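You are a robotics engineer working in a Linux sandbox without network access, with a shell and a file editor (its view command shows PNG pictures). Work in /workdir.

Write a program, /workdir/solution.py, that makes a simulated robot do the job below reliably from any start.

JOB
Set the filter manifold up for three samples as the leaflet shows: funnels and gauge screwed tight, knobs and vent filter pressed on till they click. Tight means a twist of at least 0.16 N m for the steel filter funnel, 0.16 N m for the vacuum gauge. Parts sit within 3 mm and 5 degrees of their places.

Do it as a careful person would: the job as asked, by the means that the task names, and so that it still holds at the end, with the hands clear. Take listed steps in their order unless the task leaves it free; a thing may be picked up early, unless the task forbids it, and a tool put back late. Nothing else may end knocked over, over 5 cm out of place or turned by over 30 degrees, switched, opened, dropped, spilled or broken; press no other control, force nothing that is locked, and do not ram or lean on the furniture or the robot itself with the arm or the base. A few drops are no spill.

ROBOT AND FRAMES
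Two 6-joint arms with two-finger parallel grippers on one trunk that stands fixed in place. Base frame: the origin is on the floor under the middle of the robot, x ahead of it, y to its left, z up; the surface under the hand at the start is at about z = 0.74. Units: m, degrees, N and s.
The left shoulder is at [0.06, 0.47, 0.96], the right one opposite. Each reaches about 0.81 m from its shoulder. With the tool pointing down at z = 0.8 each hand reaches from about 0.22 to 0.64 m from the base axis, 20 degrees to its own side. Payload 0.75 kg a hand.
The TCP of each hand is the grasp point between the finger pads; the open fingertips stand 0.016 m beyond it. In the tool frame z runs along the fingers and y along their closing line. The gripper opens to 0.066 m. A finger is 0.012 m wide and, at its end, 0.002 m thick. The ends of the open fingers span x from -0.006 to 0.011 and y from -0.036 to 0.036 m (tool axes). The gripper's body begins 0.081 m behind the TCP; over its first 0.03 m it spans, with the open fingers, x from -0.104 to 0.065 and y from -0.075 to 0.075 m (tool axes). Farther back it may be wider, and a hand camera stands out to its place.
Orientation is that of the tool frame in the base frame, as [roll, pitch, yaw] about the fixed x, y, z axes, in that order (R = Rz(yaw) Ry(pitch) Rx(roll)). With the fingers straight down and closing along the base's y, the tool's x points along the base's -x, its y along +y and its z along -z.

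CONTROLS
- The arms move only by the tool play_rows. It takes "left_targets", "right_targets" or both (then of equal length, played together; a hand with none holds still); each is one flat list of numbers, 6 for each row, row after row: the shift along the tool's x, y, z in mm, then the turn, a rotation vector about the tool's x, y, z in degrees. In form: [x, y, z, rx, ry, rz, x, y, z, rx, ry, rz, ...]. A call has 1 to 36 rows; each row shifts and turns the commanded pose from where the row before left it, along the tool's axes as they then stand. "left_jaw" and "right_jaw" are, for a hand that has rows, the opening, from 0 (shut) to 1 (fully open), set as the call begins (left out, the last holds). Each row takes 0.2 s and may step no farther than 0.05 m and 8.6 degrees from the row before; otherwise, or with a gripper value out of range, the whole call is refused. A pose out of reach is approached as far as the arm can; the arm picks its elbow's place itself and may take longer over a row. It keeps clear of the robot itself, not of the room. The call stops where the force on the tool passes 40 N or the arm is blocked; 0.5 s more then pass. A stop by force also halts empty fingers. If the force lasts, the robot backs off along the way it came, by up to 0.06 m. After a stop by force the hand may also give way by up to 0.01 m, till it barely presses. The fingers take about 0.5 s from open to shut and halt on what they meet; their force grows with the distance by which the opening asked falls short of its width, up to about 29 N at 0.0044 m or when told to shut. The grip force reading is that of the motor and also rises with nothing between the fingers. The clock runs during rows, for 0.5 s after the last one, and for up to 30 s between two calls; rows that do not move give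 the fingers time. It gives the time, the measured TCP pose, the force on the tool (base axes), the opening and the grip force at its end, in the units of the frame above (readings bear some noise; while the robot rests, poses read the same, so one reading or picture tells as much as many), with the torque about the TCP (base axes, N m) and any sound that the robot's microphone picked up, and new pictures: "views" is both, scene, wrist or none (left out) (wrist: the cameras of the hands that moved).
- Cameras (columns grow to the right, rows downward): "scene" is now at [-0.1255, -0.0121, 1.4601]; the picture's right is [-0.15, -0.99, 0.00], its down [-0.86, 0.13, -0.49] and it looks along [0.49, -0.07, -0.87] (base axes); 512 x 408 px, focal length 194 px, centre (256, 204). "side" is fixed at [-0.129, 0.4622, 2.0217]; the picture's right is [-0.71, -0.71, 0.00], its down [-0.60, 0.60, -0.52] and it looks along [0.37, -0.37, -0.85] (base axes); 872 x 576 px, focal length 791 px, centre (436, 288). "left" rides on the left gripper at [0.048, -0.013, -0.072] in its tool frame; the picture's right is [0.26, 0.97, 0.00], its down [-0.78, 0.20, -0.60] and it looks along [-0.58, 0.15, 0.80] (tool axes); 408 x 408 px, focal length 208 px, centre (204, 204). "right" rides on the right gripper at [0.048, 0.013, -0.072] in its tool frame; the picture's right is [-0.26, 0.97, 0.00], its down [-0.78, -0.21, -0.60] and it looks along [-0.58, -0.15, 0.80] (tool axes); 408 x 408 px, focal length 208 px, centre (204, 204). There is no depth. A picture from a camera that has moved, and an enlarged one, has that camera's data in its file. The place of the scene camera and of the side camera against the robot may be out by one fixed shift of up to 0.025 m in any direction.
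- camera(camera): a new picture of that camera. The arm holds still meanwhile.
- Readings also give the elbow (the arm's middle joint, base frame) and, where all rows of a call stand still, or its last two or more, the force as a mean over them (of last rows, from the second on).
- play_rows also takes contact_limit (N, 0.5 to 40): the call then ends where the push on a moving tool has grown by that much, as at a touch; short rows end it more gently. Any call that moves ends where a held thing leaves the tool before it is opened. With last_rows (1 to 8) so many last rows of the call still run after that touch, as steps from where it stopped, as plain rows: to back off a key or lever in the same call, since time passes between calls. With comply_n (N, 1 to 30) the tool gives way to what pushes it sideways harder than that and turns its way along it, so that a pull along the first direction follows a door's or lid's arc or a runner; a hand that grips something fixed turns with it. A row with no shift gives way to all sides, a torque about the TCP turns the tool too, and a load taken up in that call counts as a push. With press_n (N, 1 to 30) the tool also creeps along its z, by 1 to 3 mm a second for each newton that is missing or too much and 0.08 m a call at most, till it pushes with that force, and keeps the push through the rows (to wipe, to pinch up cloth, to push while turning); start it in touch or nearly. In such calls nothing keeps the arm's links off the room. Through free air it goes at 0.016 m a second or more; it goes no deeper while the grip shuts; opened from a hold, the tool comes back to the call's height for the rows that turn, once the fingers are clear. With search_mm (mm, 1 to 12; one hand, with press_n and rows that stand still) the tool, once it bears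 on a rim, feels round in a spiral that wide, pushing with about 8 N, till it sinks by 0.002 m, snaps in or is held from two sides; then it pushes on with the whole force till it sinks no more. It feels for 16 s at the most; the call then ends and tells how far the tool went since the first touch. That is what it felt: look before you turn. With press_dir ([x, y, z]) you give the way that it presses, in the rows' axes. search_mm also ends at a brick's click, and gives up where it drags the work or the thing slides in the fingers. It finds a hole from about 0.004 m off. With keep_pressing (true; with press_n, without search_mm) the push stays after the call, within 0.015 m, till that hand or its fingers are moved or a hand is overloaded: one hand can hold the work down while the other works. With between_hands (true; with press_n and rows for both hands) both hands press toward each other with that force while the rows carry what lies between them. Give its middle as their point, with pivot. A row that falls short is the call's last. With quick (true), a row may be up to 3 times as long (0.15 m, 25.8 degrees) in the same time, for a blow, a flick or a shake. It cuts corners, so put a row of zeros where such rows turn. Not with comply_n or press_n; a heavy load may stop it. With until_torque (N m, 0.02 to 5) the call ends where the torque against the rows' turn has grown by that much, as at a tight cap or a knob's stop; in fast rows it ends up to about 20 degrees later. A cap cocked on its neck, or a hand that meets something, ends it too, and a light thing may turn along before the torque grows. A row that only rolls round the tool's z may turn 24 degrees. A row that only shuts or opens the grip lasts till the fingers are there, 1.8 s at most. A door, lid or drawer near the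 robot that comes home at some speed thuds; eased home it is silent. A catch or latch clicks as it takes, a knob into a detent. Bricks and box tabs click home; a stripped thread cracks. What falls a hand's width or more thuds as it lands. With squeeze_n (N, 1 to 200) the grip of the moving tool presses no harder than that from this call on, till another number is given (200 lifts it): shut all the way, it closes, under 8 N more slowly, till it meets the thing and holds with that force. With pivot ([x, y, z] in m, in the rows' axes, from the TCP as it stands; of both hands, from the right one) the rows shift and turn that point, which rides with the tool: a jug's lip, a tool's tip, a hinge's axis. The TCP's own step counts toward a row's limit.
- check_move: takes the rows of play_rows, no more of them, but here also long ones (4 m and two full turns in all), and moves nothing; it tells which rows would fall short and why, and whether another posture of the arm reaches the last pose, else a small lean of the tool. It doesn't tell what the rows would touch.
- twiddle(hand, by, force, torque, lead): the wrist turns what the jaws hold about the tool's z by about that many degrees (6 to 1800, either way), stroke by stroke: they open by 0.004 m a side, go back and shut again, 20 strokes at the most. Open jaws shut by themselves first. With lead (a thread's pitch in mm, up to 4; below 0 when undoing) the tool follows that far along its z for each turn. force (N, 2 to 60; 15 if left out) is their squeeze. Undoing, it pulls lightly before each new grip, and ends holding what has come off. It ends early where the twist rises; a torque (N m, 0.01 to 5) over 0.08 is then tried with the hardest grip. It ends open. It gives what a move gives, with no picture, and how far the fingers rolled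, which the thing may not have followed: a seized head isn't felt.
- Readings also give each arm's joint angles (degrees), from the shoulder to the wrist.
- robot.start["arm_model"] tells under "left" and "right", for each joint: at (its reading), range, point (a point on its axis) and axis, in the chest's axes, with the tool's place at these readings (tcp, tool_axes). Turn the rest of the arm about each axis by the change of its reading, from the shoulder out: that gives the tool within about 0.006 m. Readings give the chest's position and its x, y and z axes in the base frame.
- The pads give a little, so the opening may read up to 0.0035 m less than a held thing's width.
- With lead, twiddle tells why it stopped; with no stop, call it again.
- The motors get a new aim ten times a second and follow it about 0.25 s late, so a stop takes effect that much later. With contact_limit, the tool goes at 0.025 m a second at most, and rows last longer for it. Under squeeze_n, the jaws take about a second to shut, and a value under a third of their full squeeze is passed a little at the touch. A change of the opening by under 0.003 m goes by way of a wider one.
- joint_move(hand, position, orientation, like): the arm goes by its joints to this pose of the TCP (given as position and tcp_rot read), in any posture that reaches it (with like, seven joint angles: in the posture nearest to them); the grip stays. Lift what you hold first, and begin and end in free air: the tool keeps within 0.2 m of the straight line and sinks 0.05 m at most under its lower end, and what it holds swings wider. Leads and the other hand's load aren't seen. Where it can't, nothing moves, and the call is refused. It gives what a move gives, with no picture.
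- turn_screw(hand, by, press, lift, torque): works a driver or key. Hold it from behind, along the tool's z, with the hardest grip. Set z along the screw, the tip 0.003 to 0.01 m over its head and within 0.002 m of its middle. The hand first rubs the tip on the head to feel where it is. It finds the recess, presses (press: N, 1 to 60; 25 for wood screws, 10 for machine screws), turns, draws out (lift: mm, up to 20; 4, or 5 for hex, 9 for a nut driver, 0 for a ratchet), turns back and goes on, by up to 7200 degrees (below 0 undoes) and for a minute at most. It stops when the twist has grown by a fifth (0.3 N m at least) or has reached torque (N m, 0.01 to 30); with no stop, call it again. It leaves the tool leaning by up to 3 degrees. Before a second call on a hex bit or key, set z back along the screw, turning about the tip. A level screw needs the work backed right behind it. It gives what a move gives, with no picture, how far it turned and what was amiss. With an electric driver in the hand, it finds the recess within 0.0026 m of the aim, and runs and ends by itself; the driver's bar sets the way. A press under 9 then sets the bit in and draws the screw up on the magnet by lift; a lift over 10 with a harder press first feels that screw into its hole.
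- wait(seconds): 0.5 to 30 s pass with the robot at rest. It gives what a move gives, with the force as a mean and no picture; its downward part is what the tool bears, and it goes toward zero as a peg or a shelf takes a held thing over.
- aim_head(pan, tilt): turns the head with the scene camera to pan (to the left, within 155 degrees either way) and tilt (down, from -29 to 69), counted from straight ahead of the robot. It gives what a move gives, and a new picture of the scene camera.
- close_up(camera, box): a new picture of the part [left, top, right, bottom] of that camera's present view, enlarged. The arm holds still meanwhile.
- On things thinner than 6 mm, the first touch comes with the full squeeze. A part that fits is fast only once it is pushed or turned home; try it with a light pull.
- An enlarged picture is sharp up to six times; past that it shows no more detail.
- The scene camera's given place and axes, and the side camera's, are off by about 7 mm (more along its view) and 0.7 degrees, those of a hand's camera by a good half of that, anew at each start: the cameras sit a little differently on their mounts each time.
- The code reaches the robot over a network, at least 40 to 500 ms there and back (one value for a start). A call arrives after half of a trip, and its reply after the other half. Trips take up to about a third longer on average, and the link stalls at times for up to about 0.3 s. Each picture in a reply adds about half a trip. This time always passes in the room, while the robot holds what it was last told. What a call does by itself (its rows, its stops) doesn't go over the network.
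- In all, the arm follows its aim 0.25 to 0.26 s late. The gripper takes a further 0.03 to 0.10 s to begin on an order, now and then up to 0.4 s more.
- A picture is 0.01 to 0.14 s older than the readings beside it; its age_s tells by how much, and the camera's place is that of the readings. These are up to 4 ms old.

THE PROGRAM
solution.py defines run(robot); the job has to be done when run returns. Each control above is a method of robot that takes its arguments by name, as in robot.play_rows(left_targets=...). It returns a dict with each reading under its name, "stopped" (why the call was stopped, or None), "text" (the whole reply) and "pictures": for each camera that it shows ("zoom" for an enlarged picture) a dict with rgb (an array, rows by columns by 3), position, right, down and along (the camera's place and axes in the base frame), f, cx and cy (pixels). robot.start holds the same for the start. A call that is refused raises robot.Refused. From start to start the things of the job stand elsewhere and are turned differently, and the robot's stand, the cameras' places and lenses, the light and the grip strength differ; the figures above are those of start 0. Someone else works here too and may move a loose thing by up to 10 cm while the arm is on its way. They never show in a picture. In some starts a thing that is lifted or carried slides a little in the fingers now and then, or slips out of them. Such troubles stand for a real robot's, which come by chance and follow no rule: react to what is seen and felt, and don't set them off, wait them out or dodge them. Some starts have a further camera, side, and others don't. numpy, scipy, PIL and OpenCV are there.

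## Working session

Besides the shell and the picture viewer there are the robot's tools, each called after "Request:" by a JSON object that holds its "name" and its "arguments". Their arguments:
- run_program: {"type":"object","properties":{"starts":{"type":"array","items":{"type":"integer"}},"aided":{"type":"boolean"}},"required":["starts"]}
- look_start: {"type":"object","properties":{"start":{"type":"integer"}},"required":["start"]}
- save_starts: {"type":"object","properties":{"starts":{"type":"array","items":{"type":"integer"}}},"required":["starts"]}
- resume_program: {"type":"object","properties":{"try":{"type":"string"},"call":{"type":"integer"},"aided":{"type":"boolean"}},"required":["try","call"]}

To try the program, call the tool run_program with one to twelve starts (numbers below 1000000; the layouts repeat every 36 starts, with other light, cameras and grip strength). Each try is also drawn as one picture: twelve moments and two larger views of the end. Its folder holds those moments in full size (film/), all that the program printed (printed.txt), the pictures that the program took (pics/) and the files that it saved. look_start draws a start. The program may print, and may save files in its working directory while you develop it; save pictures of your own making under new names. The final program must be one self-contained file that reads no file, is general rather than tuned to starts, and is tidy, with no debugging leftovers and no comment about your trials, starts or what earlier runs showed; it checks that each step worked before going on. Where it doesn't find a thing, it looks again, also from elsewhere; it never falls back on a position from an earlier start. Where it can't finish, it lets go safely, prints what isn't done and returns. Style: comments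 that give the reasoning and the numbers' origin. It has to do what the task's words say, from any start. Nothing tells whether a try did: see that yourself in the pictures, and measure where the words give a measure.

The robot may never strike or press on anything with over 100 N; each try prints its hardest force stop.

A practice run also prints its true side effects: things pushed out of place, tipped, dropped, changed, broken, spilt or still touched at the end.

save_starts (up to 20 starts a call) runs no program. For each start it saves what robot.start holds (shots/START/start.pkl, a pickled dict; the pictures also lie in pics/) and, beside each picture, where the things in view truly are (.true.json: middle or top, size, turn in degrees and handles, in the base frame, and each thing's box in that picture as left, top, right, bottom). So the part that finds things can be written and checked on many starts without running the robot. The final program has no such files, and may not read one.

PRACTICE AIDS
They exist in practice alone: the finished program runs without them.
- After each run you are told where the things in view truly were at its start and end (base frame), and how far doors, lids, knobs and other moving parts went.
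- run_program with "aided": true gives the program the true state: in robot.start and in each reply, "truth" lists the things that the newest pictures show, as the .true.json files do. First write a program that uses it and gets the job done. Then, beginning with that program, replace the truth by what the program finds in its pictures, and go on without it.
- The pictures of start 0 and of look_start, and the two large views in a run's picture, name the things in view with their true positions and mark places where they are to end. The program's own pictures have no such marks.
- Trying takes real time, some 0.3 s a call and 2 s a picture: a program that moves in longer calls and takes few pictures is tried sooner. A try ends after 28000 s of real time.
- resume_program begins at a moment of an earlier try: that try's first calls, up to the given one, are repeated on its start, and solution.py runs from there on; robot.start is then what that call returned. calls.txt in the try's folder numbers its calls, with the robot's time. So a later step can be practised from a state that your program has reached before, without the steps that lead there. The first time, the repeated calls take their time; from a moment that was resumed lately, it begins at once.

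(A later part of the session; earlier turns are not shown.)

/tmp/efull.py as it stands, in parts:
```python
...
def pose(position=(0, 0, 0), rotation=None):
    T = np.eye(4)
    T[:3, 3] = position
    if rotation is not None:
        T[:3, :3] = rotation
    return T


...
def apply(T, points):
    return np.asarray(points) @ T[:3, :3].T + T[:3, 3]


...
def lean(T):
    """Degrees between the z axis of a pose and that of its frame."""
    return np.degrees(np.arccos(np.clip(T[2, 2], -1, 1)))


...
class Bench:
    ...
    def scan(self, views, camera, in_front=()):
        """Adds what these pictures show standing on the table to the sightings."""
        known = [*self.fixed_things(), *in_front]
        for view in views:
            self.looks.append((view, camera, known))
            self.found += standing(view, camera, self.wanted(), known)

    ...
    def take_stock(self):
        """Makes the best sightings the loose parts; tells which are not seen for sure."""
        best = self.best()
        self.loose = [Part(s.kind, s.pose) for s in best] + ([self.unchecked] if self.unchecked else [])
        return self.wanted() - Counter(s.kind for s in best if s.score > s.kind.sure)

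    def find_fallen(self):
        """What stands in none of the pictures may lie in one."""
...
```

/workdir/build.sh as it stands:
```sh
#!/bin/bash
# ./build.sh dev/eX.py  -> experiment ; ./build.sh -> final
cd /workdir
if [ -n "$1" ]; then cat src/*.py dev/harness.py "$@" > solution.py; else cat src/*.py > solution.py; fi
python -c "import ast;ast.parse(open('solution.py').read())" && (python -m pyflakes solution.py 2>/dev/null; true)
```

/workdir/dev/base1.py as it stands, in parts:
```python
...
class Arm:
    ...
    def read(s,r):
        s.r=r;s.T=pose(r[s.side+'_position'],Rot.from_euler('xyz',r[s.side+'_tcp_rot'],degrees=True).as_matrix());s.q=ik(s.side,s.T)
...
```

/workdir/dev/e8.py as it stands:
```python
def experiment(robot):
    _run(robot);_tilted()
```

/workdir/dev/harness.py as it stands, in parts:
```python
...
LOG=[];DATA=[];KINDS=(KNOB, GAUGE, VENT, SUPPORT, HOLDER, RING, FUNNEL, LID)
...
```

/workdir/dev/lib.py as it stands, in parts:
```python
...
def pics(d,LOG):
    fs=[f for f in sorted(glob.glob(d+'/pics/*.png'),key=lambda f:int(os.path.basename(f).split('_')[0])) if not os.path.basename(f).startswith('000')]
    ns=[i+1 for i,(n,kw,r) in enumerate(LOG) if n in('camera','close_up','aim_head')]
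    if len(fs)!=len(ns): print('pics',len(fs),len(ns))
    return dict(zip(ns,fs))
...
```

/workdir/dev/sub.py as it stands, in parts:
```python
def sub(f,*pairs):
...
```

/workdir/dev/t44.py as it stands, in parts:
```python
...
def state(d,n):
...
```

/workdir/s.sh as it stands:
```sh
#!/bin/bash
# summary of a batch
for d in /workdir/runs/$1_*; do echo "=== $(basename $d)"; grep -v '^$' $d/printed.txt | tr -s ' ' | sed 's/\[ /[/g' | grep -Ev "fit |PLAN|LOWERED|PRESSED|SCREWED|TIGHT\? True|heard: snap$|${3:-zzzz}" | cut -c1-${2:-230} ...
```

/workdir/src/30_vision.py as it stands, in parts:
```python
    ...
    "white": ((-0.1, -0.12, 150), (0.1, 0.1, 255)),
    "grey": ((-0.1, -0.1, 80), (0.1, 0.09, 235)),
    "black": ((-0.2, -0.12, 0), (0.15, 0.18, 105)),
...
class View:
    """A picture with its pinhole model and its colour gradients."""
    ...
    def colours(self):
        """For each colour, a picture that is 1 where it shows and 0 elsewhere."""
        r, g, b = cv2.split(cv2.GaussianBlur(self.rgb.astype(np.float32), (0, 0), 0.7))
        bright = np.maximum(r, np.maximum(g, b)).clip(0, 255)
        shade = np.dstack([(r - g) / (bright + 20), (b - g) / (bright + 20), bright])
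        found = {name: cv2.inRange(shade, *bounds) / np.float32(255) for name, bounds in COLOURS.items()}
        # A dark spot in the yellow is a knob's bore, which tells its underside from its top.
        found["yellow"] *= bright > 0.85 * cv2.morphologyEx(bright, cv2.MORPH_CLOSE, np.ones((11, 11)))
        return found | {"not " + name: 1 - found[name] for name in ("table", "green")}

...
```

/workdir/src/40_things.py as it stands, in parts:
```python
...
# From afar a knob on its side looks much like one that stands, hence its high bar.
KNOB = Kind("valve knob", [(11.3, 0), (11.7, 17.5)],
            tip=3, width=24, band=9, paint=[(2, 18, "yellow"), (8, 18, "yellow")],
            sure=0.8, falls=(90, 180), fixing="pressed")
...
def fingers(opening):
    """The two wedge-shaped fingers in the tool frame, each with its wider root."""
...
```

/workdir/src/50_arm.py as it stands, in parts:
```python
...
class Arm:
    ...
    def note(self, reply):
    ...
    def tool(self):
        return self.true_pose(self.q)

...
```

View /tmp/a.png

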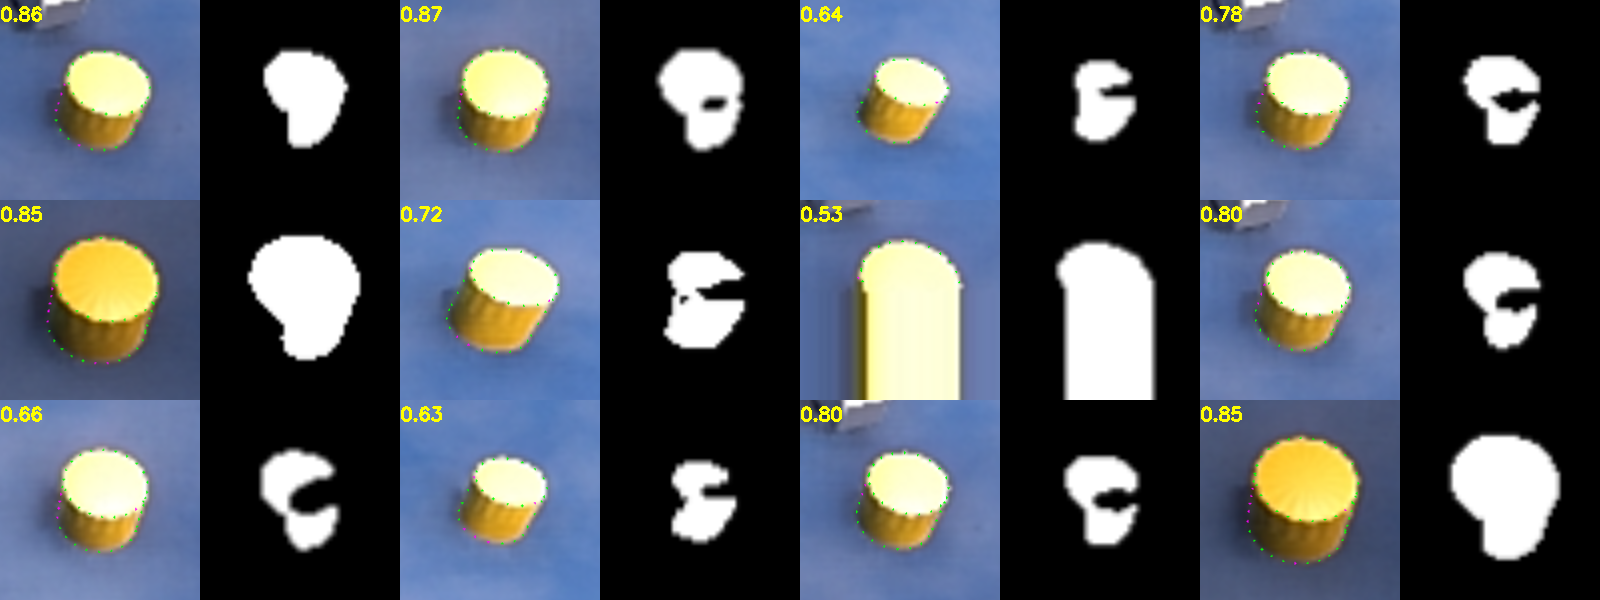

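```bash
cd /workdir; python - <<'E'
exec(open('dev/sub.py').read())
sub('src/30_vision.py',(('        # A dark spot in the yellow','        return found |'),'''        # Glare may bleach a knob's top. A dark spot in the yellow is the bore in its underside.
        patch = np.ones((11, 11))
        yellow = np.where(g > 248, cv2.dilate(found["yellow"], patch, iterations=2), found["yellow"])
        found["yellow"] = yellow * (bright > 0.85 * cv2.morphologyEx(bright, cv2.MORPH_CLOSE, patch))
'''),('"grey": ((-0.1, -0.1, 80), (0.1, 0.09, 235))','"grey": ((-0.1, -0.1, 80), (0.15, 0.09, 235))'))
sub('src/40_things.py',('[(11.3, 0), (11.7, 17.5)],','[(11.3, 0), (11.7, 17.5)], [(4, 0)],'))
E
cd dev; cat > t52.py <<'E'
# re-evaluate a survey offline: scene close-ups and hand views of the calls a..n
from t44 import *
def resurvey(d,a,n):
    d='/workdir/runs/'+d;job,LOG=state(d,n);b=job.bench;P=pics(d,LOG);b.looks=[];b.found=[]
    for k in range(a,n+1):
        if k not in P: continue
        nm,kw,r=LOG[k-1]
        if nm=='close_up': b.scan([View(pic(P[k]))],b.camera)
        elif kw.get('camera') in('left','right'):
            arm=job.left if kw['camera']=='left' else job.right
            arm.note(next(l[2] for l in LOG[k-1::-1] if 'left_position' in l[2]))
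            if arm.tool[2,3]>.93: b.scan([View(pic(P[k]))],arm.camera,[(fingers(arm.opening),arm.tool)])
    m=b.take_stock();b.find_fallen();return job,m
if __name__=='__main__':
  for d,a,n in (('025_start110',56,81),('025_start117',54,79),('023_start110',18,46),('023_start110',94,120)):
    job,m=resurvey(d,a,n);b=job.bench;out=[]
    for p in b.loose:
        if p.kind is KNOB:
            N=[s for s in b.found if s.kind is KNOB and norm(apply(s.pose,KNOB.middle)[:2]-p.pose[:2,3])<.02]
            out.append('lean %d: '%lean(p.pose)+' '.join('%.2f'%max([s.score for s in N if lo<=lean(s.pose)<hi],default=0) for lo,hi in((0,1),(40,140),(140,181))))
    print(d,len(list(m.elements())),out,flush=True)
E
python t52.py; python t50.py | grep support
```

```text
025_start110 1 ['lean 0: 0.97 0.00 0.00', 'lean 173: 0.70 0.80 0.95', 'lean 0: 0.86 0.00 0.00']
025_start117 1 ['lean 0: 0.89 0.00 0.00', 'lean 0: 0.88 0.00 0.00', 'lean 177: 0.79 0.79 0.88']
023_start110 0 ['lean 0: 0.96 0.00 0.00', 'lean 0: 0.93 0.00 0.00', 'lean 0: 0.92 0.00 0.00']
023_start110 0 ['lean 0: 0.91 0.00 0.00']
support [('0.73', '79', [182, 161, 152]), ('0.99', '113', [153, 156, 170]), ('0.99', '83', [228, 215, 205]), ('1.00', '117', [149, 143, 144]), ('1.00', '0', [116, 113, 111]), ('1.00', '0', [117, 115, 111])]
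```

```bash
cd /workdir; ./build.sh dev/e8.py; rm -rf /tmp/src_026; cp -r src /tmp/src_026
```

```text
(no output)
```

Request:
{"name": "run_program", "arguments": {"starts": [117,118,119,120,121,122,123,124,125,144,145,146], "aided": true}}

```text
start 117: the program ran to its end; ended at 1267 s after 561 calls; force stops 0; side effects: none; picture: runs/026_start117/film.png
truly, at the start (base frame, m): steel filter support middle [0.573, -0.047, 0.746], turned -5.0 degrees; green membrane holder middle [0.279, -0.257, 0.745], turned 146.0 degrees; red seal ring middle [0.423, -0.691, 0.745], turned -63.0 degrees; funnel lid middle [0.566, -0.299, 0.753], turned -34.0 degrees; steel filter support middle [0.336, 0.154, 0.746], turned 72.0 degrees; green membrane holder middle [0.603, 0.089, 0.745], turned 6.0 degrees; red seal ring middle [0.684, -0.637, 0.745], turned 6.0 degrees; funnel lid middle [0.514, -0.543, 0.753], turned 173.0 degrees; steel filter support middle [0.269, 0.133, 0.746], turned -84.0 degrees; green membrane holder middle [0.525, 0.23, 0.745], turned 11.0 degrees; red seal ring middle [0.38, -0.517, 0.745], turned 20.0 degrees; funnel lid middle [0.434, -0.786, 0.753], turned 20.0 degrees; steel filter funnel middle [0.352, 0.038, 0.786], turned -91.0 degrees; yellow valve knob middle [0.269, -0.578, 0.749], turned 27.0 degrees; steel filter funnel middle [0.477, 0.113, 0.786], turned -6.0 degrees; yellow valve knob middle [0.354, -0.705, 0.749], turned 88.0 degrees
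truly, at the end (base frame, m): steel filter support middle [0.435, -0.345, 0.813], turned -81.0 degrees; green membrane holder middle [0.435, -0.155, 0.821], turned 87.0 degrees; red seal ring middle [0.435, -0.154, 0.828], turned 42.0 degrees; funnel lid middle [0.435, -0.345, 0.897], turned -110.0 degrees; steel filter support middle [0.435, -0.25, 0.813], turned -63.0 degrees; green membrane holder middle [0.435, -0.345, 0.821], turned -85.0 degrees; red seal ring middle [0.435, -0.345, 0.828], turned 81.0 degrees; funnel lid middle [0.435, -0.155, 0.897], turned 173.0 degrees; steel filter support middle [0.435, -0.155, 0.813], turned 110.0 degrees; green membrane holder middle [0.435, -0.25, 0.821], turned 11.0 degrees; red seal ring middle [0.435, -0.249, 0.828], turned 126.0 degrees; funnel lid middle [0.435, -0.25, 0.897], turned 50.0 degrees; steel filter funnel middle [0.435, -0.155, 0.844], turned -91.0 degrees; yellow valve knob middle [0.379, -0.345, 0.789], turned 26.0 degrees; steel filter funnel middle [0.435, -0.345, 0.844], turned -6.0 degrees; yellow valve knob middle [0.379, -0.25, 0.789], turned 102.0 degrees

start 118: the program ran to its end; ended at 1264 s after 541 calls; force stops 0; side effects: none; picture: runs/026_start118/film.png
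truly, at the start (base frame, m): steel filter support middle [0.284, 0.002, 0.746], turned 26.0 degrees; green membrane holder middle [0.285, -0.076, 0.745], turned 174.0 degrees; red seal ring middle [0.567, -0.32, 0.745], turned 115.0 degrees; funnel lid middle [0.558, -0.431, 0.753], turned 147.0 degrees; steel filter support middle [0.35, 0.212, 0.746], turned -11.0 degrees; green membrane holder middle [0.465, 0.023, 0.745], turned 109.0 degrees; red seal ring middle [0.29, -0.467, 0.745], turned -17.0 degrees; funnel lid middle [0.327, -0.823, 0.753], turned 94.0 degrees; steel filter support middle [0.33, 0.328, 0.746], turned -62.0 degrees; green membrane holder middle [0.614, 0.01, 0.745], turned -80.0 degrees; red seal ring middle [0.599, -0.623, 0.745], turned 122.0 degrees; funnel lid middle [0.504, -0.693, 0.753], turned -133.0 degrees; steel filter funnel middle [0.465, 0.099, 0.786], turned -90.0 degrees; yellow valve knob middle [0.514, -0.516, 0.749], turned -97.0 degrees; steel filter funnel middle [0.596, -0.112, 0.786], turned 8.0 degrees; yellow valve knob middle [0.251, -0.678, 0.749], turned -133.0 degrees
truly, at the end (base frame, m): steel filter support middle [0.436, -0.155, 0.813], turned -19.0 degrees; green membrane holder middle [0.435, -0.155, 0.821], turned -171.0 degrees; red seal ring middle [0.435, -0.345, 0.828], turned -66.0 degrees; funnel lid middle [0.435, -0.345, 0.897], turned -78.0 degrees; steel filter support middle [0.436, -0.25, 0.813], turned 161.0 degrees; green membrane holder middle [0.435, -0.25, 0.821], turned -176.0 degrees; red seal ring middle [0.435, -0.251, 0.828], turned -17.0 degrees; funnel lid middle [0.435, -0.155, 0.897], turned 139.0 degrees; steel filter support middle [0.435, -0.345, 0.813], turned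 -137.0 degrees; green membrane holder middle [0.436, -0.345, 0.821], turned -110.0 degrees; red seal ring middle [0.435, -0.155, 0.828], turned -164.0 degrees; funnel lid middle [0.435, -0.25, 0.897], turned -103.0 degrees; steel filter funnel middle [0.435, -0.155, 0.844], turned -157.0 degrees; yellow valve knob middle [0.379, -0.25, 0.789], turned -67.0 degrees; steel filter funnel middle [0.435, -0.345, 0.844], turned 65.0 degrees; yellow valve knob middle [0.379, -0.155, 0.789], turned 92.0 degrees

start 119: the program ran to its end; ended at 1289 s after 576 calls; force stops 0; side effects: none; picture: runs/026_start119/film.png
truly, at the start (base frame, m): steel filter support middle [0.349, -0.074, 0.746], turned -22.0 degrees; green membrane holder middle [0.502, 0.129, 0.745], turned 17.0 degrees; red seal ring middle [0.544, -0.549, 0.745], turned -133.0 degrees; funnel lid middle [0.61, -0.378, 0.753], turned 117.0 degrees; steel filter support middle [0.362, 0.061, 0.746], turned -133.0 degrees; green membrane holder middle [0.661, 0.182, 0.745], turned -161.0 degrees; red seal ring middle [0.323, -0.451, 0.745], turned -52.0 degrees; funnel lid middle [0.402, -0.802, 0.753], turned -33.0 degrees; steel filter support middle [0.369, 0.181, 0.746], turned 30.0 degrees; green membrane holder middle [0.62, -0.06, 0.745], turned 118.0 degrees; red seal ring middle [0.337, -0.521, 0.745], turned -5.0 degrees; funnel lid middle [0.426, -0.609, 0.753], turned -113.0 degrees; steel filter funnel middle [0.458, 0.015, 0.786], turned -122.0 degrees; yellow valve knob middle [0.477, -0.758, 0.749], turned -38.0 degrees; steel filter funnel middle [0.588, 0.038, 0.786], turned -151.0 degrees; yellow valve knob middle [0.522, -0.683, 0.749], turned 176.0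 degrees
truly, at the end (base frame, m): steel filter support middle [0.485, -0.155, 0.813], turned 128.0 degrees; green membrane holder middle [0.486, -0.25, 0.821], turned -176.0 degrees; red seal ring middle [0.486, -0.154, 0.828], turned -58.0 degrees; funnel lid middle [0.485, -0.345, 0.897], turned 42.0 degrees; steel filter support middle [0.485, -0.25, 0.813], turned -163.0 degrees; green membrane holder middle [0.486, -0.155, 0.821], turned 169.0 degrees; red seal ring middle [0.484, -0.344, 0.828], turned 38.0 degrees; funnel lid middle [0.486, -0.154, 0.897], turned 27.0 degrees; steel filter support middle [0.485, -0.345, 0.813], turned -45.0 degrees; green membrane holder middle [0.485, -0.345, 0.821], turned 28.0 degrees; red seal ring middle [0.485, -0.25, 0.828], turned 55.0 degrees; funnel lid middle [0.486, -0.25, 0.897], turned -98.0 degrees; steel filter funnel middle [0.485, -0.155, 0.844], turned -163.0 degrees; yellow valve knob middle [0.429, -0.345, 0.789], turned -42.0 degrees; steel filter funnel middle [0.485, -0.345, 0.844], turned -136.0 degrees; yellow valve knob middle [0.429, -0.155, 0.789], turned -154.0 degrees

start 120: the program ran to its end; ended at 1600 s after 721 calls; force stops 0; side effects: none; picture: runs/026_start120/film.png
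truly, at the start (base frame, m): steel filter support middle [0.346, -0.1, 0.746], turned -172.0 degrees; green membrane holder middle [0.641, -0.111, 0.745], turned -120.0 degrees; red seal ring middle [0.603, -0.253, 0.745], turned 111.0 degrees; funnel lid middle [0.55, -0.456, 0.753], turned -34.0 degrees; steel filter support middle [0.368, 0.204, 0.746], turned -143.0 degrees; green membrane holder middle [0.382, 0.378, 0.745], turned 28.0 degrees; red seal ring middle [0.338, -0.18, 0.745], turned 174.0 degrees; funnel lid middle [0.312, -0.446, 0.753], turned 9.0 degrees; steel filter support middle [0.38, 0.131, 0.746], turned 177.0 degrees; green membrane holder middle [0.504, 0.194, 0.745], turned 125.0 degrees; red seal ring middle [0.439, -0.609, 0.745], turned -60.0 degrees; funnel lid middle [0.565, -0.664, 0.753], turned -165.0 degrees; steel filter funnel middle [0.591, 0.136, 0.786], turned -63.0 degrees; yellow valve knob middle [0.63, -0.443, 0.749], turned -25.0 degrees; steel filter funnel middle [0.493, 0.108, 0.786], turned -104.0 degrees; yellow valve knob middle [0.623, -0.329, 0.749], turned 65.0 degrees
truly, at the end (base frame, m): steel filter support middle [0.486, -0.055, 0.813], turned -156.0 degrees; green membrane holder middle [0.484, -0.245, 0.821], turned -57.0 degrees; red seal ring middle [0.485, -0.245, 0.828], turned 30.0 degrees; funnel lid middle [0.485, -0.055, 0.897], turned -18.0 degrees; steel filter support middle [0.485, -0.151, 0.813], turned 173.0 degrees; red seal ring middle [0.484, -0.055, 0.828], turned -170.0 degrees; funnel lid middle [0.485, -0.15, 0.897], turned 9.0 degrees; steel filter support middle [0.484, -0.245, 0.813], turned -105.0 degrees; red seal ring middle [0.485, -0.151, 0.828], turned -30.0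 degrees; funnel lid middle [0.486, -0.245, 0.897], turned -135.0 degrees; steel filter funnel middle [0.485, -0.245, 0.844], turned -49.0 degrees; yellow valve knob middle [0.429, -0.055, 0.789], turned 156.0 degrees; steel filter funnel middle [0.485, -0.055, 0.844], turned -74.0 degrees; yellow valve knob middle [0.429, -0.15, 0.789], turned 111.0 degrees; steel filter funnel middle [0.485, -0.15, 0.844], turned 12.0 degrees; yellow valve knob middle [0.429, -0.245, 0.789], turned -78.0 degrees

start 121: the program ran to its end; ended at 1419 s after 578 calls; force stops 0; side effects: none; picture: runs/026_start121/film.png
truly, at the start (base frame, m): steel filter support middle [0.491, 0.099, 0.746], turned 5.0 degrees; green membrane holder middle [0.23, -0.194, 0.745], turned 14.0 degrees; red seal ring middle [0.442, -0.691, 0.745], turned 3.0 degrees; funnel lid middle [0.327, -0.718, 0.753], turned -10.0 degrees; steel filter support middle [0.255, 0.063, 0.746], turned -71.0 degrees; green membrane holder middle [0.384, 0.184, 0.745], turned -100.0 degrees; red seal ring middle [0.397, -0.819, 0.745], turned 80.0 degrees; funnel lid middle [0.397, -0.594, 0.753], turned 143.0 degrees; steel filter support middle [0.415, 0.285, 0.746], turned -133.0 degrees; green membrane holder middle [0.267, 0.171, 0.745], turned -35.0 degrees; red seal ring middle [0.503, -0.377, 0.745], turned 24.0 degrees; funnel lid middle [0.501, -0.798, 0.753], turned -70.0 degrees; steel filter funnel middle [0.578, 0.015, 0.786], turned -103.0 degrees; yellow valve knob middle [0.234, -0.477, 0.749], turned 115.0 degrees; steel filter funnel middle [0.582, 0.131, 0.786], turned 60.0 degrees; yellow valve knob middle [0.511, -0.643, 0.749], turned 108.0 degrees
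truly, at the end (base frame, m): steel filter support middle [0.385, -0.345, 0.813], turned -71.0 degrees; green membrane holder middle [0.385, -0.155, 0.821], turned -91.0 degrees; red seal ring middle [0.385, -0.155, 0.828], turned 93.0 degrees; funnel lid middle [0.385, -0.155, 0.897], turned 35.0 degrees; steel filter support middle [0.385, -0.155, 0.813], turned 169.0 degrees; green membrane holder middle [0.385, -0.25, 0.821], turned 139.0 degrees; red seal ring middle [0.385, -0.25, 0.828], turned 126.0 degrees; funnel lid middle [0.385, -0.25, 0.897], turned 158.0 degrees; steel filter support middle [0.385, -0.251, 0.813], turned 92.0 degrees; green membrane holder middle [0.386, -0.344, 0.821], turned -129.0 degrees; red seal ring middle [0.386, -0.343, 0.828], turned 136.0 degrees; funnel lid middle [0.386, -0.345, 0.897], turned -25.0 degrees; steel filter funnel middle [0.385, -0.345, 0.844], turned -103.0 degrees; yellow valve knob middle [0.329, -0.345, 0.789], turned -81.0 degrees; steel filter funnel middle [0.385, -0.25, 0.844], turned 15.0 degrees; yellow valve knob middle [0.329, -0.155, 0.789], turned -57.0 degrees

start 122: the program ran to its end; ended at 1451 s after 591 calls; force stops 0; side effects: none; picture: runs/026_start122/film.png
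truly, at the start (base frame, m): steel filter support middle [0.357, 0.067, 0.746], turned 152.0 degrees; green membrane holder middle [0.305, 0.311, 0.745], turned -85.0 degrees; red seal ring middle [0.297, -0.672, 0.745], turned -30.0 degrees; funnel lid middle [0.498, -0.562, 0.753], turned -22.0 degrees; steel filter support middle [0.315, -0.088, 0.746], turned 21.0 degrees; green membrane holder middle [0.581, 0.217, 0.745], turned -23.0 degrees; red seal ring middle [0.417, -0.731, 0.745], turned -122.0 degrees; funnel lid middle [0.559, -0.393, 0.753], turned -57.0 degrees; steel filter support middle [0.368, 0.153, 0.746], turned -154.0 degrees; green membrane holder middle [0.493, 0.231, 0.745], turned -62.0 degrees; red seal ring middle [0.386, -0.616, 0.745], turned -32.0 degrees; funnel lid middle [0.595, -0.602, 0.753], turned -65.0 degrees; steel filter funnel middle [0.465, 0.134, 0.786], turned -115.0 degrees; yellow valve knob middle [0.357, -0.479, 0.749], turned -16.0 degrees; steel filter funnel middle [0.425, 0.328, 0.786], turned -39.0 degrees; yellow valve knob middle [0.329, -0.41, 0.749], turned 164.0 degrees
truly, at the end (base frame, m): steel filter support middle [0.435, -0.2, 0.813], turned 62.0 degrees; green membrane holder middle [0.435, -0.199, 0.821], turned -55.0 degrees; red seal ring middle [0.435, -0.104, 0.828], turned 75.0 degrees; funnel lid middle [0.435, -0.104, 0.897], turned -7.0 degrees; steel filter support middle [0.435, -0.105, 0.813], turned 95.0 degrees; green membrane holder middle [0.435, -0.105, 0.821], turned -23.0 degrees; red seal ring middle [0.435, -0.294, 0.828], turned 12.0 degrees; funnel lid middle [0.435, -0.295, 0.897], turned 63.0 degrees; steel filter support middle [0.435, -0.295, 0.813], turned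 161.0 degrees; green membrane holder middle [0.435, -0.295, 0.821], turned -138.0 degrees; red seal ring middle [0.435, -0.2, 0.828], turned -3.0 degrees; funnel lid middle [0.435, -0.2, 0.897], turned -50.0 degrees; steel filter funnel middle [0.435, -0.105, 0.844], turned 155.0 degrees; yellow valve knob middle [0.379, -0.2, 0.789], turned -16.0 degrees; steel filter funnel middle [0.435, -0.2, 0.844], turned -99.0 degrees; yellow valve knob middle [0.379, -0.105, 0.789], turned -30.0 degrees

start 123: the program ran to its end; ended at 1364 s after 615 calls; force stops 0; side effects: none; picture: runs/026_start123/film.png
truly, at the start (base frame, m): steel filter support middle [0.3, 0.055, 0.746], turned -141.0 degrees; green membrane holder middle [0.399, 0.04, 0.745], turned 70.0 degrees; red seal ring middle [0.345, -0.767, 0.745], turned 63.0 degrees; funnel lid middle [0.576, -0.32, 0.753], turned -168.0 degrees; steel filter support middle [0.324, -0.128, 0.746], turned 169.0 degrees; green membrane holder middle [0.568, 0.01, 0.745], turned 36.0 degrees; red seal ring middle [0.495, -0.731, 0.745], turned 77.0 degrees; funnel lid middle [0.587, -0.61, 0.753], turned 21.0 degrees; steel filter support middle [0.485, 0.091, 0.746], turned -149.0 degrees; green membrane holder middle [0.578, 0.274, 0.745], turned -68.0 degrees; red seal ring middle [0.339, -0.69, 0.745], turned -82.0 degrees; funnel lid middle [0.381, -0.549, 0.753], turned -109.0 degrees; steel filter funnel middle [0.301, 0.141, 0.786], turned 23.0 degrees; yellow valve knob middle [0.251, -0.474, 0.749], turned 59.0 degrees; steel filter funnel middle [0.298, -0.044, 0.786], turned 57.0 degrees; yellow valve knob middle [0.255, -0.139, 0.749], turned 177.0 degrees
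truly, at the end (base frame, m): steel filter support middle [0.435, -0.25, 0.813], turned 114.0 degrees; green membrane holder middle [0.435, -0.155, 0.821], turned 115.0 degrees; red seal ring middle [0.434, -0.25, 0.828], turned 123.0 degrees; funnel lid middle [0.434, -0.345, 0.897], turned -63.0 degrees; steel filter support middle [0.435, -0.155, 0.813], turned 94.0 degrees; green membrane holder middle [0.435, -0.345, 0.821], turned -160.0 degrees; red seal ring middle [0.435, -0.155, 0.828], turned 166.0 degrees; funnel lid middle [0.435, -0.25, 0.897], turned 36.0 degrees; steel filter support middle [0.435, -0.345, 0.813], turned -105.0 degrees; green membrane holder middle [0.434, -0.25, 0.821], turned -172.0 degrees; red seal ring middle [0.435, -0.344, 0.828], turned 52.0 degrees; funnel lid middle [0.436, -0.155, 0.897], turned -94.0 degrees; steel filter funnel middle [0.435, -0.25, 0.844], turned 8.0 degrees; yellow valve knob middle [0.379, -0.25, 0.789], turned -151.0 degrees; steel filter funnel middle [0.435, -0.155, 0.844], turned -3.0 degrees; yellow valve knob middle [0.379, -0.345, 0.789], turned 147.0 degrees

start 124: the program ran to its end; ended at 1364 s after 577 calls; force stops 0; side effects: none; picture: runs/026_start124/film.png
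truly, at the start (base frame, m): steel filter support middle [0.383, 0.227, 0.746], turned -75.0 degrees; green membrane holder middle [0.504, 0.18, 0.745], turned 162.0 degrees; red seal ring middle [0.55, -0.241, 0.745], turned -129.0 degrees; funnel lid middle [0.465, -0.584, 0.753], turned 176.0 degrees; steel filter support middle [0.514, 0.106, 0.746], turned 34.0 degrees; green membrane holder middle [0.518, 0.259, 0.745], turned 86.0 degrees; red seal ring middle [0.323, -0.629, 0.745], turned -154.0 degrees; funnel lid middle [0.564, -0.734, 0.753], turned 14.0 degrees; steel filter support middle [0.315, -0.12, 0.746], turned -156.0 degrees; green membrane holder middle [0.288, 0.097, 0.745], turned 172.0 degrees; red seal ring middle [0.645, -0.437, 0.745], turned -137.0 degrees; funnel lid middle [0.373, -0.524, 0.753], turned 66.0 degrees; steel filter funnel middle [0.563, 0.017, 0.786], turned -97.0 degrees; yellow valve knob middle [0.407, -0.758, 0.749], turned 164.0 degrees; steel filter funnel middle [0.374, 0.351, 0.786], turned -120.0 degrees; yellow valve knob middle [0.293, -0.373, 0.749], turned 45.0 degrees
truly, at the end (base frame, m): steel filter support middle [0.435, -0.295, 0.813], turned 91.0 degrees; green membrane holder middle [0.435, -0.2, 0.821], turned -33.0 degrees; red seal ring middle [0.435, -0.295, 0.828], turned 20.0 degrees; funnel lid middle [0.436, -0.105, 0.897], turned -169.0 degrees; steel filter support middle [0.435, -0.2, 0.813], turned -11.0 degrees; green membrane holder middle [0.435, -0.295, 0.821], turned -4.0 degrees; red seal ring middle [0.435, -0.104, 0.828], turned -64.0 degrees; funnel lid middle [0.435, -0.2, 0.897], turned 44.0 degrees; steel filter support middle [0.435, -0.105, 0.813], turned -96.0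 degrees; green membrane holder middle [0.435, -0.105, 0.821], turned 141.0 degrees; red seal ring middle [0.435, -0.2, 0.828], turned -62.0 degrees; funnel lid middle [0.435, -0.295, 0.897], turned 65.0 degrees; steel filter funnel middle [0.435, -0.295, 0.844], turned -129.0 degrees; yellow valve knob middle [0.379, -0.2, 0.789], turned -167.0 degrees; steel filter funnel middle [0.435, -0.105, 0.844], turned 134.0 degrees; yellow valve knob middle [0.379, -0.295, 0.789], turned -45.0 degrees

start 125: the program ran to its end; ended at 1255 s after 557 calls; force stops 0; side effects: none; picture: runs/026_start125/film.png
truly, at the start (base frame, m): steel filter support middle [0.367, -0.166, 0.746], turned 44.0 degrees; green membrane holder middle [0.48, 0.012, 0.745], turned 179.0 degrees; red seal ring middle [0.496, -0.641, 0.745], turned -17.0 degrees; funnel lid middle [0.61, -0.596, 0.753], turned 77.0 degrees; steel filter support middle [0.439, 0.21, 0.746], turned 120.0 degrees; green membrane holder middle [0.577, 0.146, 0.745], turned -100.0 degrees; red seal ring middle [0.316, -0.725, 0.745], turned 58.0 degrees; funnel lid middle [0.317, -0.633, 0.753], turned 128.0 degrees; steel filter support middle [0.4, 0.067, 0.746], turned 89.0 degrees; green membrane holder middle [0.321, -0.006, 0.745], turned 116.0 degrees; red seal ring middle [0.465, -0.81, 0.745], turned -33.0 degrees; funnel lid middle [0.377, -0.54, 0.753], turned 154.0 degrees; steel filter funnel middle [0.484, 0.113, 0.786], turned -23.0 degrees; yellow valve knob middle [0.586, -0.524, 0.749], turned -8.0 degrees; steel filter funnel middle [0.613, -0.106, 0.786], turned 13.0 degrees; yellow valve knob middle [0.498, -0.555, 0.749], turned 111.0 degrees
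truly, at the end (base frame, m): steel filter support middle [0.485, -0.154, 0.813], turned 103.0 degrees; green membrane holder middle [0.485, -0.345, 0.821], turned 163.0 degrees; red seal ring middle [0.485, -0.25, 0.828], turned 13.0 degrees; funnel lid middle [0.485, -0.25, 0.897], turned 92.0 degrees; steel filter support middle [0.485, -0.345, 0.813], turned 0.0 degrees; green membrane holder middle [0.485, -0.25, 0.821], turned -115.0 degrees; red seal ring middle [0.486, -0.345, 0.828], turned -167.0 degrees; funnel lid middle [0.484, -0.345, 0.897], turned 158.0 degrees; steel filter support middle [0.485, -0.251, 0.813], turned 28.0 degrees; green membrane holder middle [0.485, -0.155, 0.821], turned 115.0 degrees; red seal ring middle [0.485, -0.155, 0.828], turned 73.0 degrees; funnel lid middle [0.485, -0.155, 0.897], turned 169.0 degrees; steel filter funnel middle [0.485, -0.25, 0.844], turned -53.0 degrees; yellow valve knob middle [0.429, -0.345, 0.789], turned 36.0 degrees; steel filter funnel middle [0.485, -0.345, 0.844], turned 42.0 degrees; yellow valve knob middle [0.429, -0.25, 0.789], turned 110.0 degrees

start 144: the program ran to its end; ended at 1410 s after 626 calls; force stops 0; side effects: none; picture: runs/026_start144/film.png
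truly, at the start (base frame, m): steel filter support middle [0.275, 0.211, 0.746], turned -34.0 degrees; green membrane holder middle [0.662, 0.196, 0.745], turned -72.0 degrees; red seal ring middle [0.367, -0.732, 0.745], turned 32.0 degrees; funnel lid middle [0.606, -0.483, 0.753], turned 47.0 degrees; steel filter support middle [0.481, 0.146, 0.746], turned 177.0 degrees; green membrane holder middle [0.4, 0.076, 0.745], turned 55.0 degrees; red seal ring middle [0.495, -0.544, 0.745], turned -91.0 degrees; funnel lid middle [0.405, -0.518, 0.753], turned -106.0 degrees; steel filter support middle [0.307, 0.084, 0.746], turned 161.0 degrees; green membrane holder middle [0.395, 0.323, 0.745], turned -69.0 degrees; red seal ring middle [0.31, -0.456, 0.745], turned -10.0 degrees; funnel lid middle [0.589, -0.621, 0.753], turned 6.0 degrees; steel filter funnel middle [0.572, 0.067, 0.786], turned -180.0 degrees; yellow valve knob middle [0.461, -0.697, 0.749], turned 86.0 degrees; steel filter funnel middle [0.57, -0.108, 0.786], turned -124.0 degrees; yellow valve knob middle [0.332, -0.374, 0.749], turned -93.0 degrees
truly, at the end (base frame, m): steel filter support middle [0.435, -0.2, 0.813], turned -64.0 degrees; green membrane holder middle [0.435, -0.295, 0.821], turned -177.0 degrees; red seal ring middle [0.435, -0.104, 0.828], turned 136.0 degrees; funnel lid middle [0.434, -0.295, 0.897], turned 61.0 degrees; steel filter support middle [0.434, -0.295, 0.813], turned -124.0 degrees; green membrane holder middle [0.435, -0.2, 0.821], turned 160.0 degrees; red seal ring middle [0.434, -0.294, 0.828], turned 14.0 degrees; funnel lid middle [0.434, -0.2, 0.897], turned -91.0 degrees; steel filter support middle [0.435, -0.105, 0.813], turned 161.0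 degrees; green membrane holder middle [0.435, -0.105, 0.821], turned -54.0 degrees; red seal ring middle [0.435, -0.199, 0.828], turned -12.0 degrees; funnel lid middle [0.435, -0.104, 0.897], turned 21.0 degrees; steel filter funnel middle [0.435, -0.295, 0.844], turned -165.0 degrees; yellow valve knob middle [0.379, -0.105, 0.789], turned -64.0 degrees; steel filter funnel middle [0.435, -0.105, 0.844], turned 161.0 degrees; yellow valve knob middle [0.379, -0.295, 0.789], turned -63.0 degrees

start 145: the program ran to its end; ended at 1314 s after 591 calls; force stops 0; side effects: none; picture: runs/026_start145/film.png
truly, at the start (base frame, m): steel filter support middle [0.257, -0.172, 0.746], turned -3.0 degrees; green membrane holder middle [0.272, 0.288, 0.745], turned -177.0 degrees; red seal ring middle [0.359, -0.567, 0.745], turned 33.0 degrees; funnel lid middle [0.547, -0.478, 0.753], turned -71.0 degrees; steel filter support middle [0.279, 0.118, 0.746], turned 97.0 degrees; green membrane holder middle [0.272, 0.197, 0.745], turned -86.0 degrees; red seal ring middle [0.232, -0.695, 0.745], turned 12.0 degrees; funnel lid middle [0.586, -0.735, 0.753], turned 93.0 degrees; steel filter support middle [0.597, 0.085, 0.746], turned 17.0 degrees; green membrane holder middle [0.557, -0.013, 0.745], turned 148.0 degrees; red seal ring middle [0.467, -0.608, 0.745], turned 122.0 degrees; funnel lid middle [0.275, -0.522, 0.753], turned 74.0 degrees; steel filter funnel middle [0.367, 0.345, 0.786], turned -22.0 degrees; yellow valve knob middle [0.396, -0.644, 0.749], turned 43.0 degrees; steel filter funnel middle [0.289, -0.06, 0.786], turned 123.0 degrees; yellow valve knob middle [0.407, -0.459, 0.749], turned -122.0 degrees
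truly, at the end (base frame, m): steel filter support middle [0.435, -0.2, 0.813], turned -48.0 degrees; green membrane holder middle [0.435, -0.199, 0.821], turned 154.0 degrees; red seal ring middle [0.435, -0.104, 0.828], turned 106.0 degrees; funnel lid middle [0.435, -0.2, 0.897], turned 49.0 degrees; steel filter support middle [0.435, -0.105, 0.813], turned 68.0 degrees; green membrane holder middle [0.435, -0.104, 0.821], turned -41.0 degrees; red seal ring middle [0.435, -0.295, 0.828], turned 163.0 degrees; funnel lid middle [0.435, -0.294, 0.897], turned -132.0 degrees; steel filter support middle [0.435, -0.295, 0.813], turned 17.0 degrees; green membrane holder middle [0.435, -0.295, 0.821], turned -46.0 degrees; red seal ring middle [0.435, -0.199, 0.828], turned 137.0 degrees; funnel lid middle [0.435, -0.105, 0.897], turned 89.0 degrees; steel filter funnel middle [0.435, -0.295, 0.844], turned -37.0 degrees; yellow valve knob middle [0.379, -0.105, 0.789], turned -122.0 degrees; steel filter funnel middle [0.435, -0.105, 0.844], turned 63.0 degrees; yellow valve knob middle [0.379, -0.295, 0.789], turned 178.0 degrees

start 146: the program ran to its end; ended at 1192 s after 536 calls; force stops 0; side effects: none; picture: runs/026_start146/film.png
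truly, at the start (base frame, m): steel filter support middle [0.274, 0.002, 0.746], turned -164.0 degrees; green membrane holder middle [0.562, -0.186, 0.745], turned 83.0 degrees; red seal ring middle [0.32, -0.532, 0.745], turned -37.0 degrees; funnel lid middle [0.59, -0.581, 0.753], turned 10.0 degrees; steel filter support middle [0.325, -0.125, 0.746], turned 97.0 degrees; green membrane holder middle [0.599, 0.049, 0.745], turned -32.0 degrees; red seal ring middle [0.416, -0.543, 0.745], turned -146.0 degrees; funnel lid middle [0.564, -0.365, 0.753], turned 157.0 degrees; steel filter support middle [0.323, 0.105, 0.746], turned -59.0 degrees; green membrane holder middle [0.378, 0.233, 0.745], turned 52.0 degrees; red seal ring middle [0.338, -0.742, 0.745], turned -161.0 degrees; funnel lid middle [0.34, -0.628, 0.753], turned -164.0 degrees; steel filter funnel middle [0.447, 0.054, 0.786], turned 81.0 degrees; yellow valve knob middle [0.508, -0.779, 0.749], turned 85.0 degrees; steel filter funnel middle [0.593, -0.064, 0.786], turned 141.0 degrees; yellow valve knob middle [0.318, -0.308, 0.749], turned 132.0 degrees
truly, at the end (base frame, m): steel filter support middle [0.435, -0.155, 0.813], turned 91.0 degrees; green membrane holder middle [0.435, -0.155, 0.821], turned -157.0 degrees; red seal ring middle [0.436, -0.25, 0.828], turned 8.0 degrees; funnel lid middle [0.435, -0.25, 0.897], turned 25.0 degrees; steel filter support middle [0.435, -0.251, 0.813], turned -67.0 degrees; green membrane holder middle [0.435, -0.345, 0.821], turned -92.0 degrees; red seal ring middle [0.435, -0.345, 0.828], turned -102.0 degrees; funnel lid middle [0.434, -0.345, 0.897], turned -157.0 degrees; steel filter support middle [0.435, -0.345, 0.813], turned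 -59.0 degrees; green membrane holder middle [0.435, -0.25, 0.821], turned -82.0 degrees; red seal ring middle [0.435, -0.155, 0.828], turned -56.0 degrees; funnel lid middle [0.435, -0.155, 0.897], turned -118.0 degrees; steel filter funnel middle [0.435, -0.155, 0.844], turned 7.0 degrees; yellow valve knob middle [0.379, -0.155, 0.789], turned 116.0 degrees; steel filter funnel middle [0.435, -0.345, 0.844], turned -175.0 degrees; yellow valve knob middle [0.379, -0.25, 0.789], turned -153.0 degrees
```

```bash
cd /workdir; ./s.sh 026 110 "STOP|^real|is set up|missing" 16 | sed 's/Setback: the \(.*\) hand was stopped: stopped in/\1/'
```

```text
=== 026_start117
Setback: the membrane holder is not where it was.
#219 t=493 CLEAR []
=== 026_start118
right row 11 (right hand): the held thing left the tool; the command
#167 t=401 CLEAR [('r', [312.0, -159.0, 799.0], 0.0)]
=== 026_start119
=== 026_start120
Setback: the seal ring does not go onto its seat.
#456 t=995 CLEAR [('r', [509.0, -223.0, 856.0], 41.6)]
left row 19 (left hand): the held thing left the tool; the commanded
#622 t=1389 CLEAR [('l', [319.0, 21.0, 849.0], 0.0)]
=== 026_start121
Setback: the valve knob is not where it was.
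#36 t=112 CLEAR []
=== 026_start122
 #131 t=329 play_rows: None heard: pop
Setback: the vent filter has popped loose.
#133 t=332 CLEAR []
Setback: the vent filter is not where it was.
#143 t=355 CLEAR []
 #162 t=388 play_rows: None heard: pop
=== 026_start123
Setback: the membrane holder is not where it was.
#248 t=576 CLEAR []
Setback: the membrane holder does not go onto its seat.
#328 t=717 CLEAR [('r', [432.0, -322.0, 841.0], 42.6)]
 #331 t=727 play_rows: None right hand out of reach, approached as far as the arm can: row 7 (row 7: joint 2 a
=== 026_start124
Setback: the filter support is not where it was.
#155 t=377 CLEAR []
=== 026_start125
=== 026_start144
 #146 t=334 play_rows: None heard: pop
Setback: the vent filter has popped loose.
#148 t=336 CLEAR []
=== 026_start145
=== 026_start146
Setback: the valve knob is not where it was.
#35 t=95 CLEAR []
```

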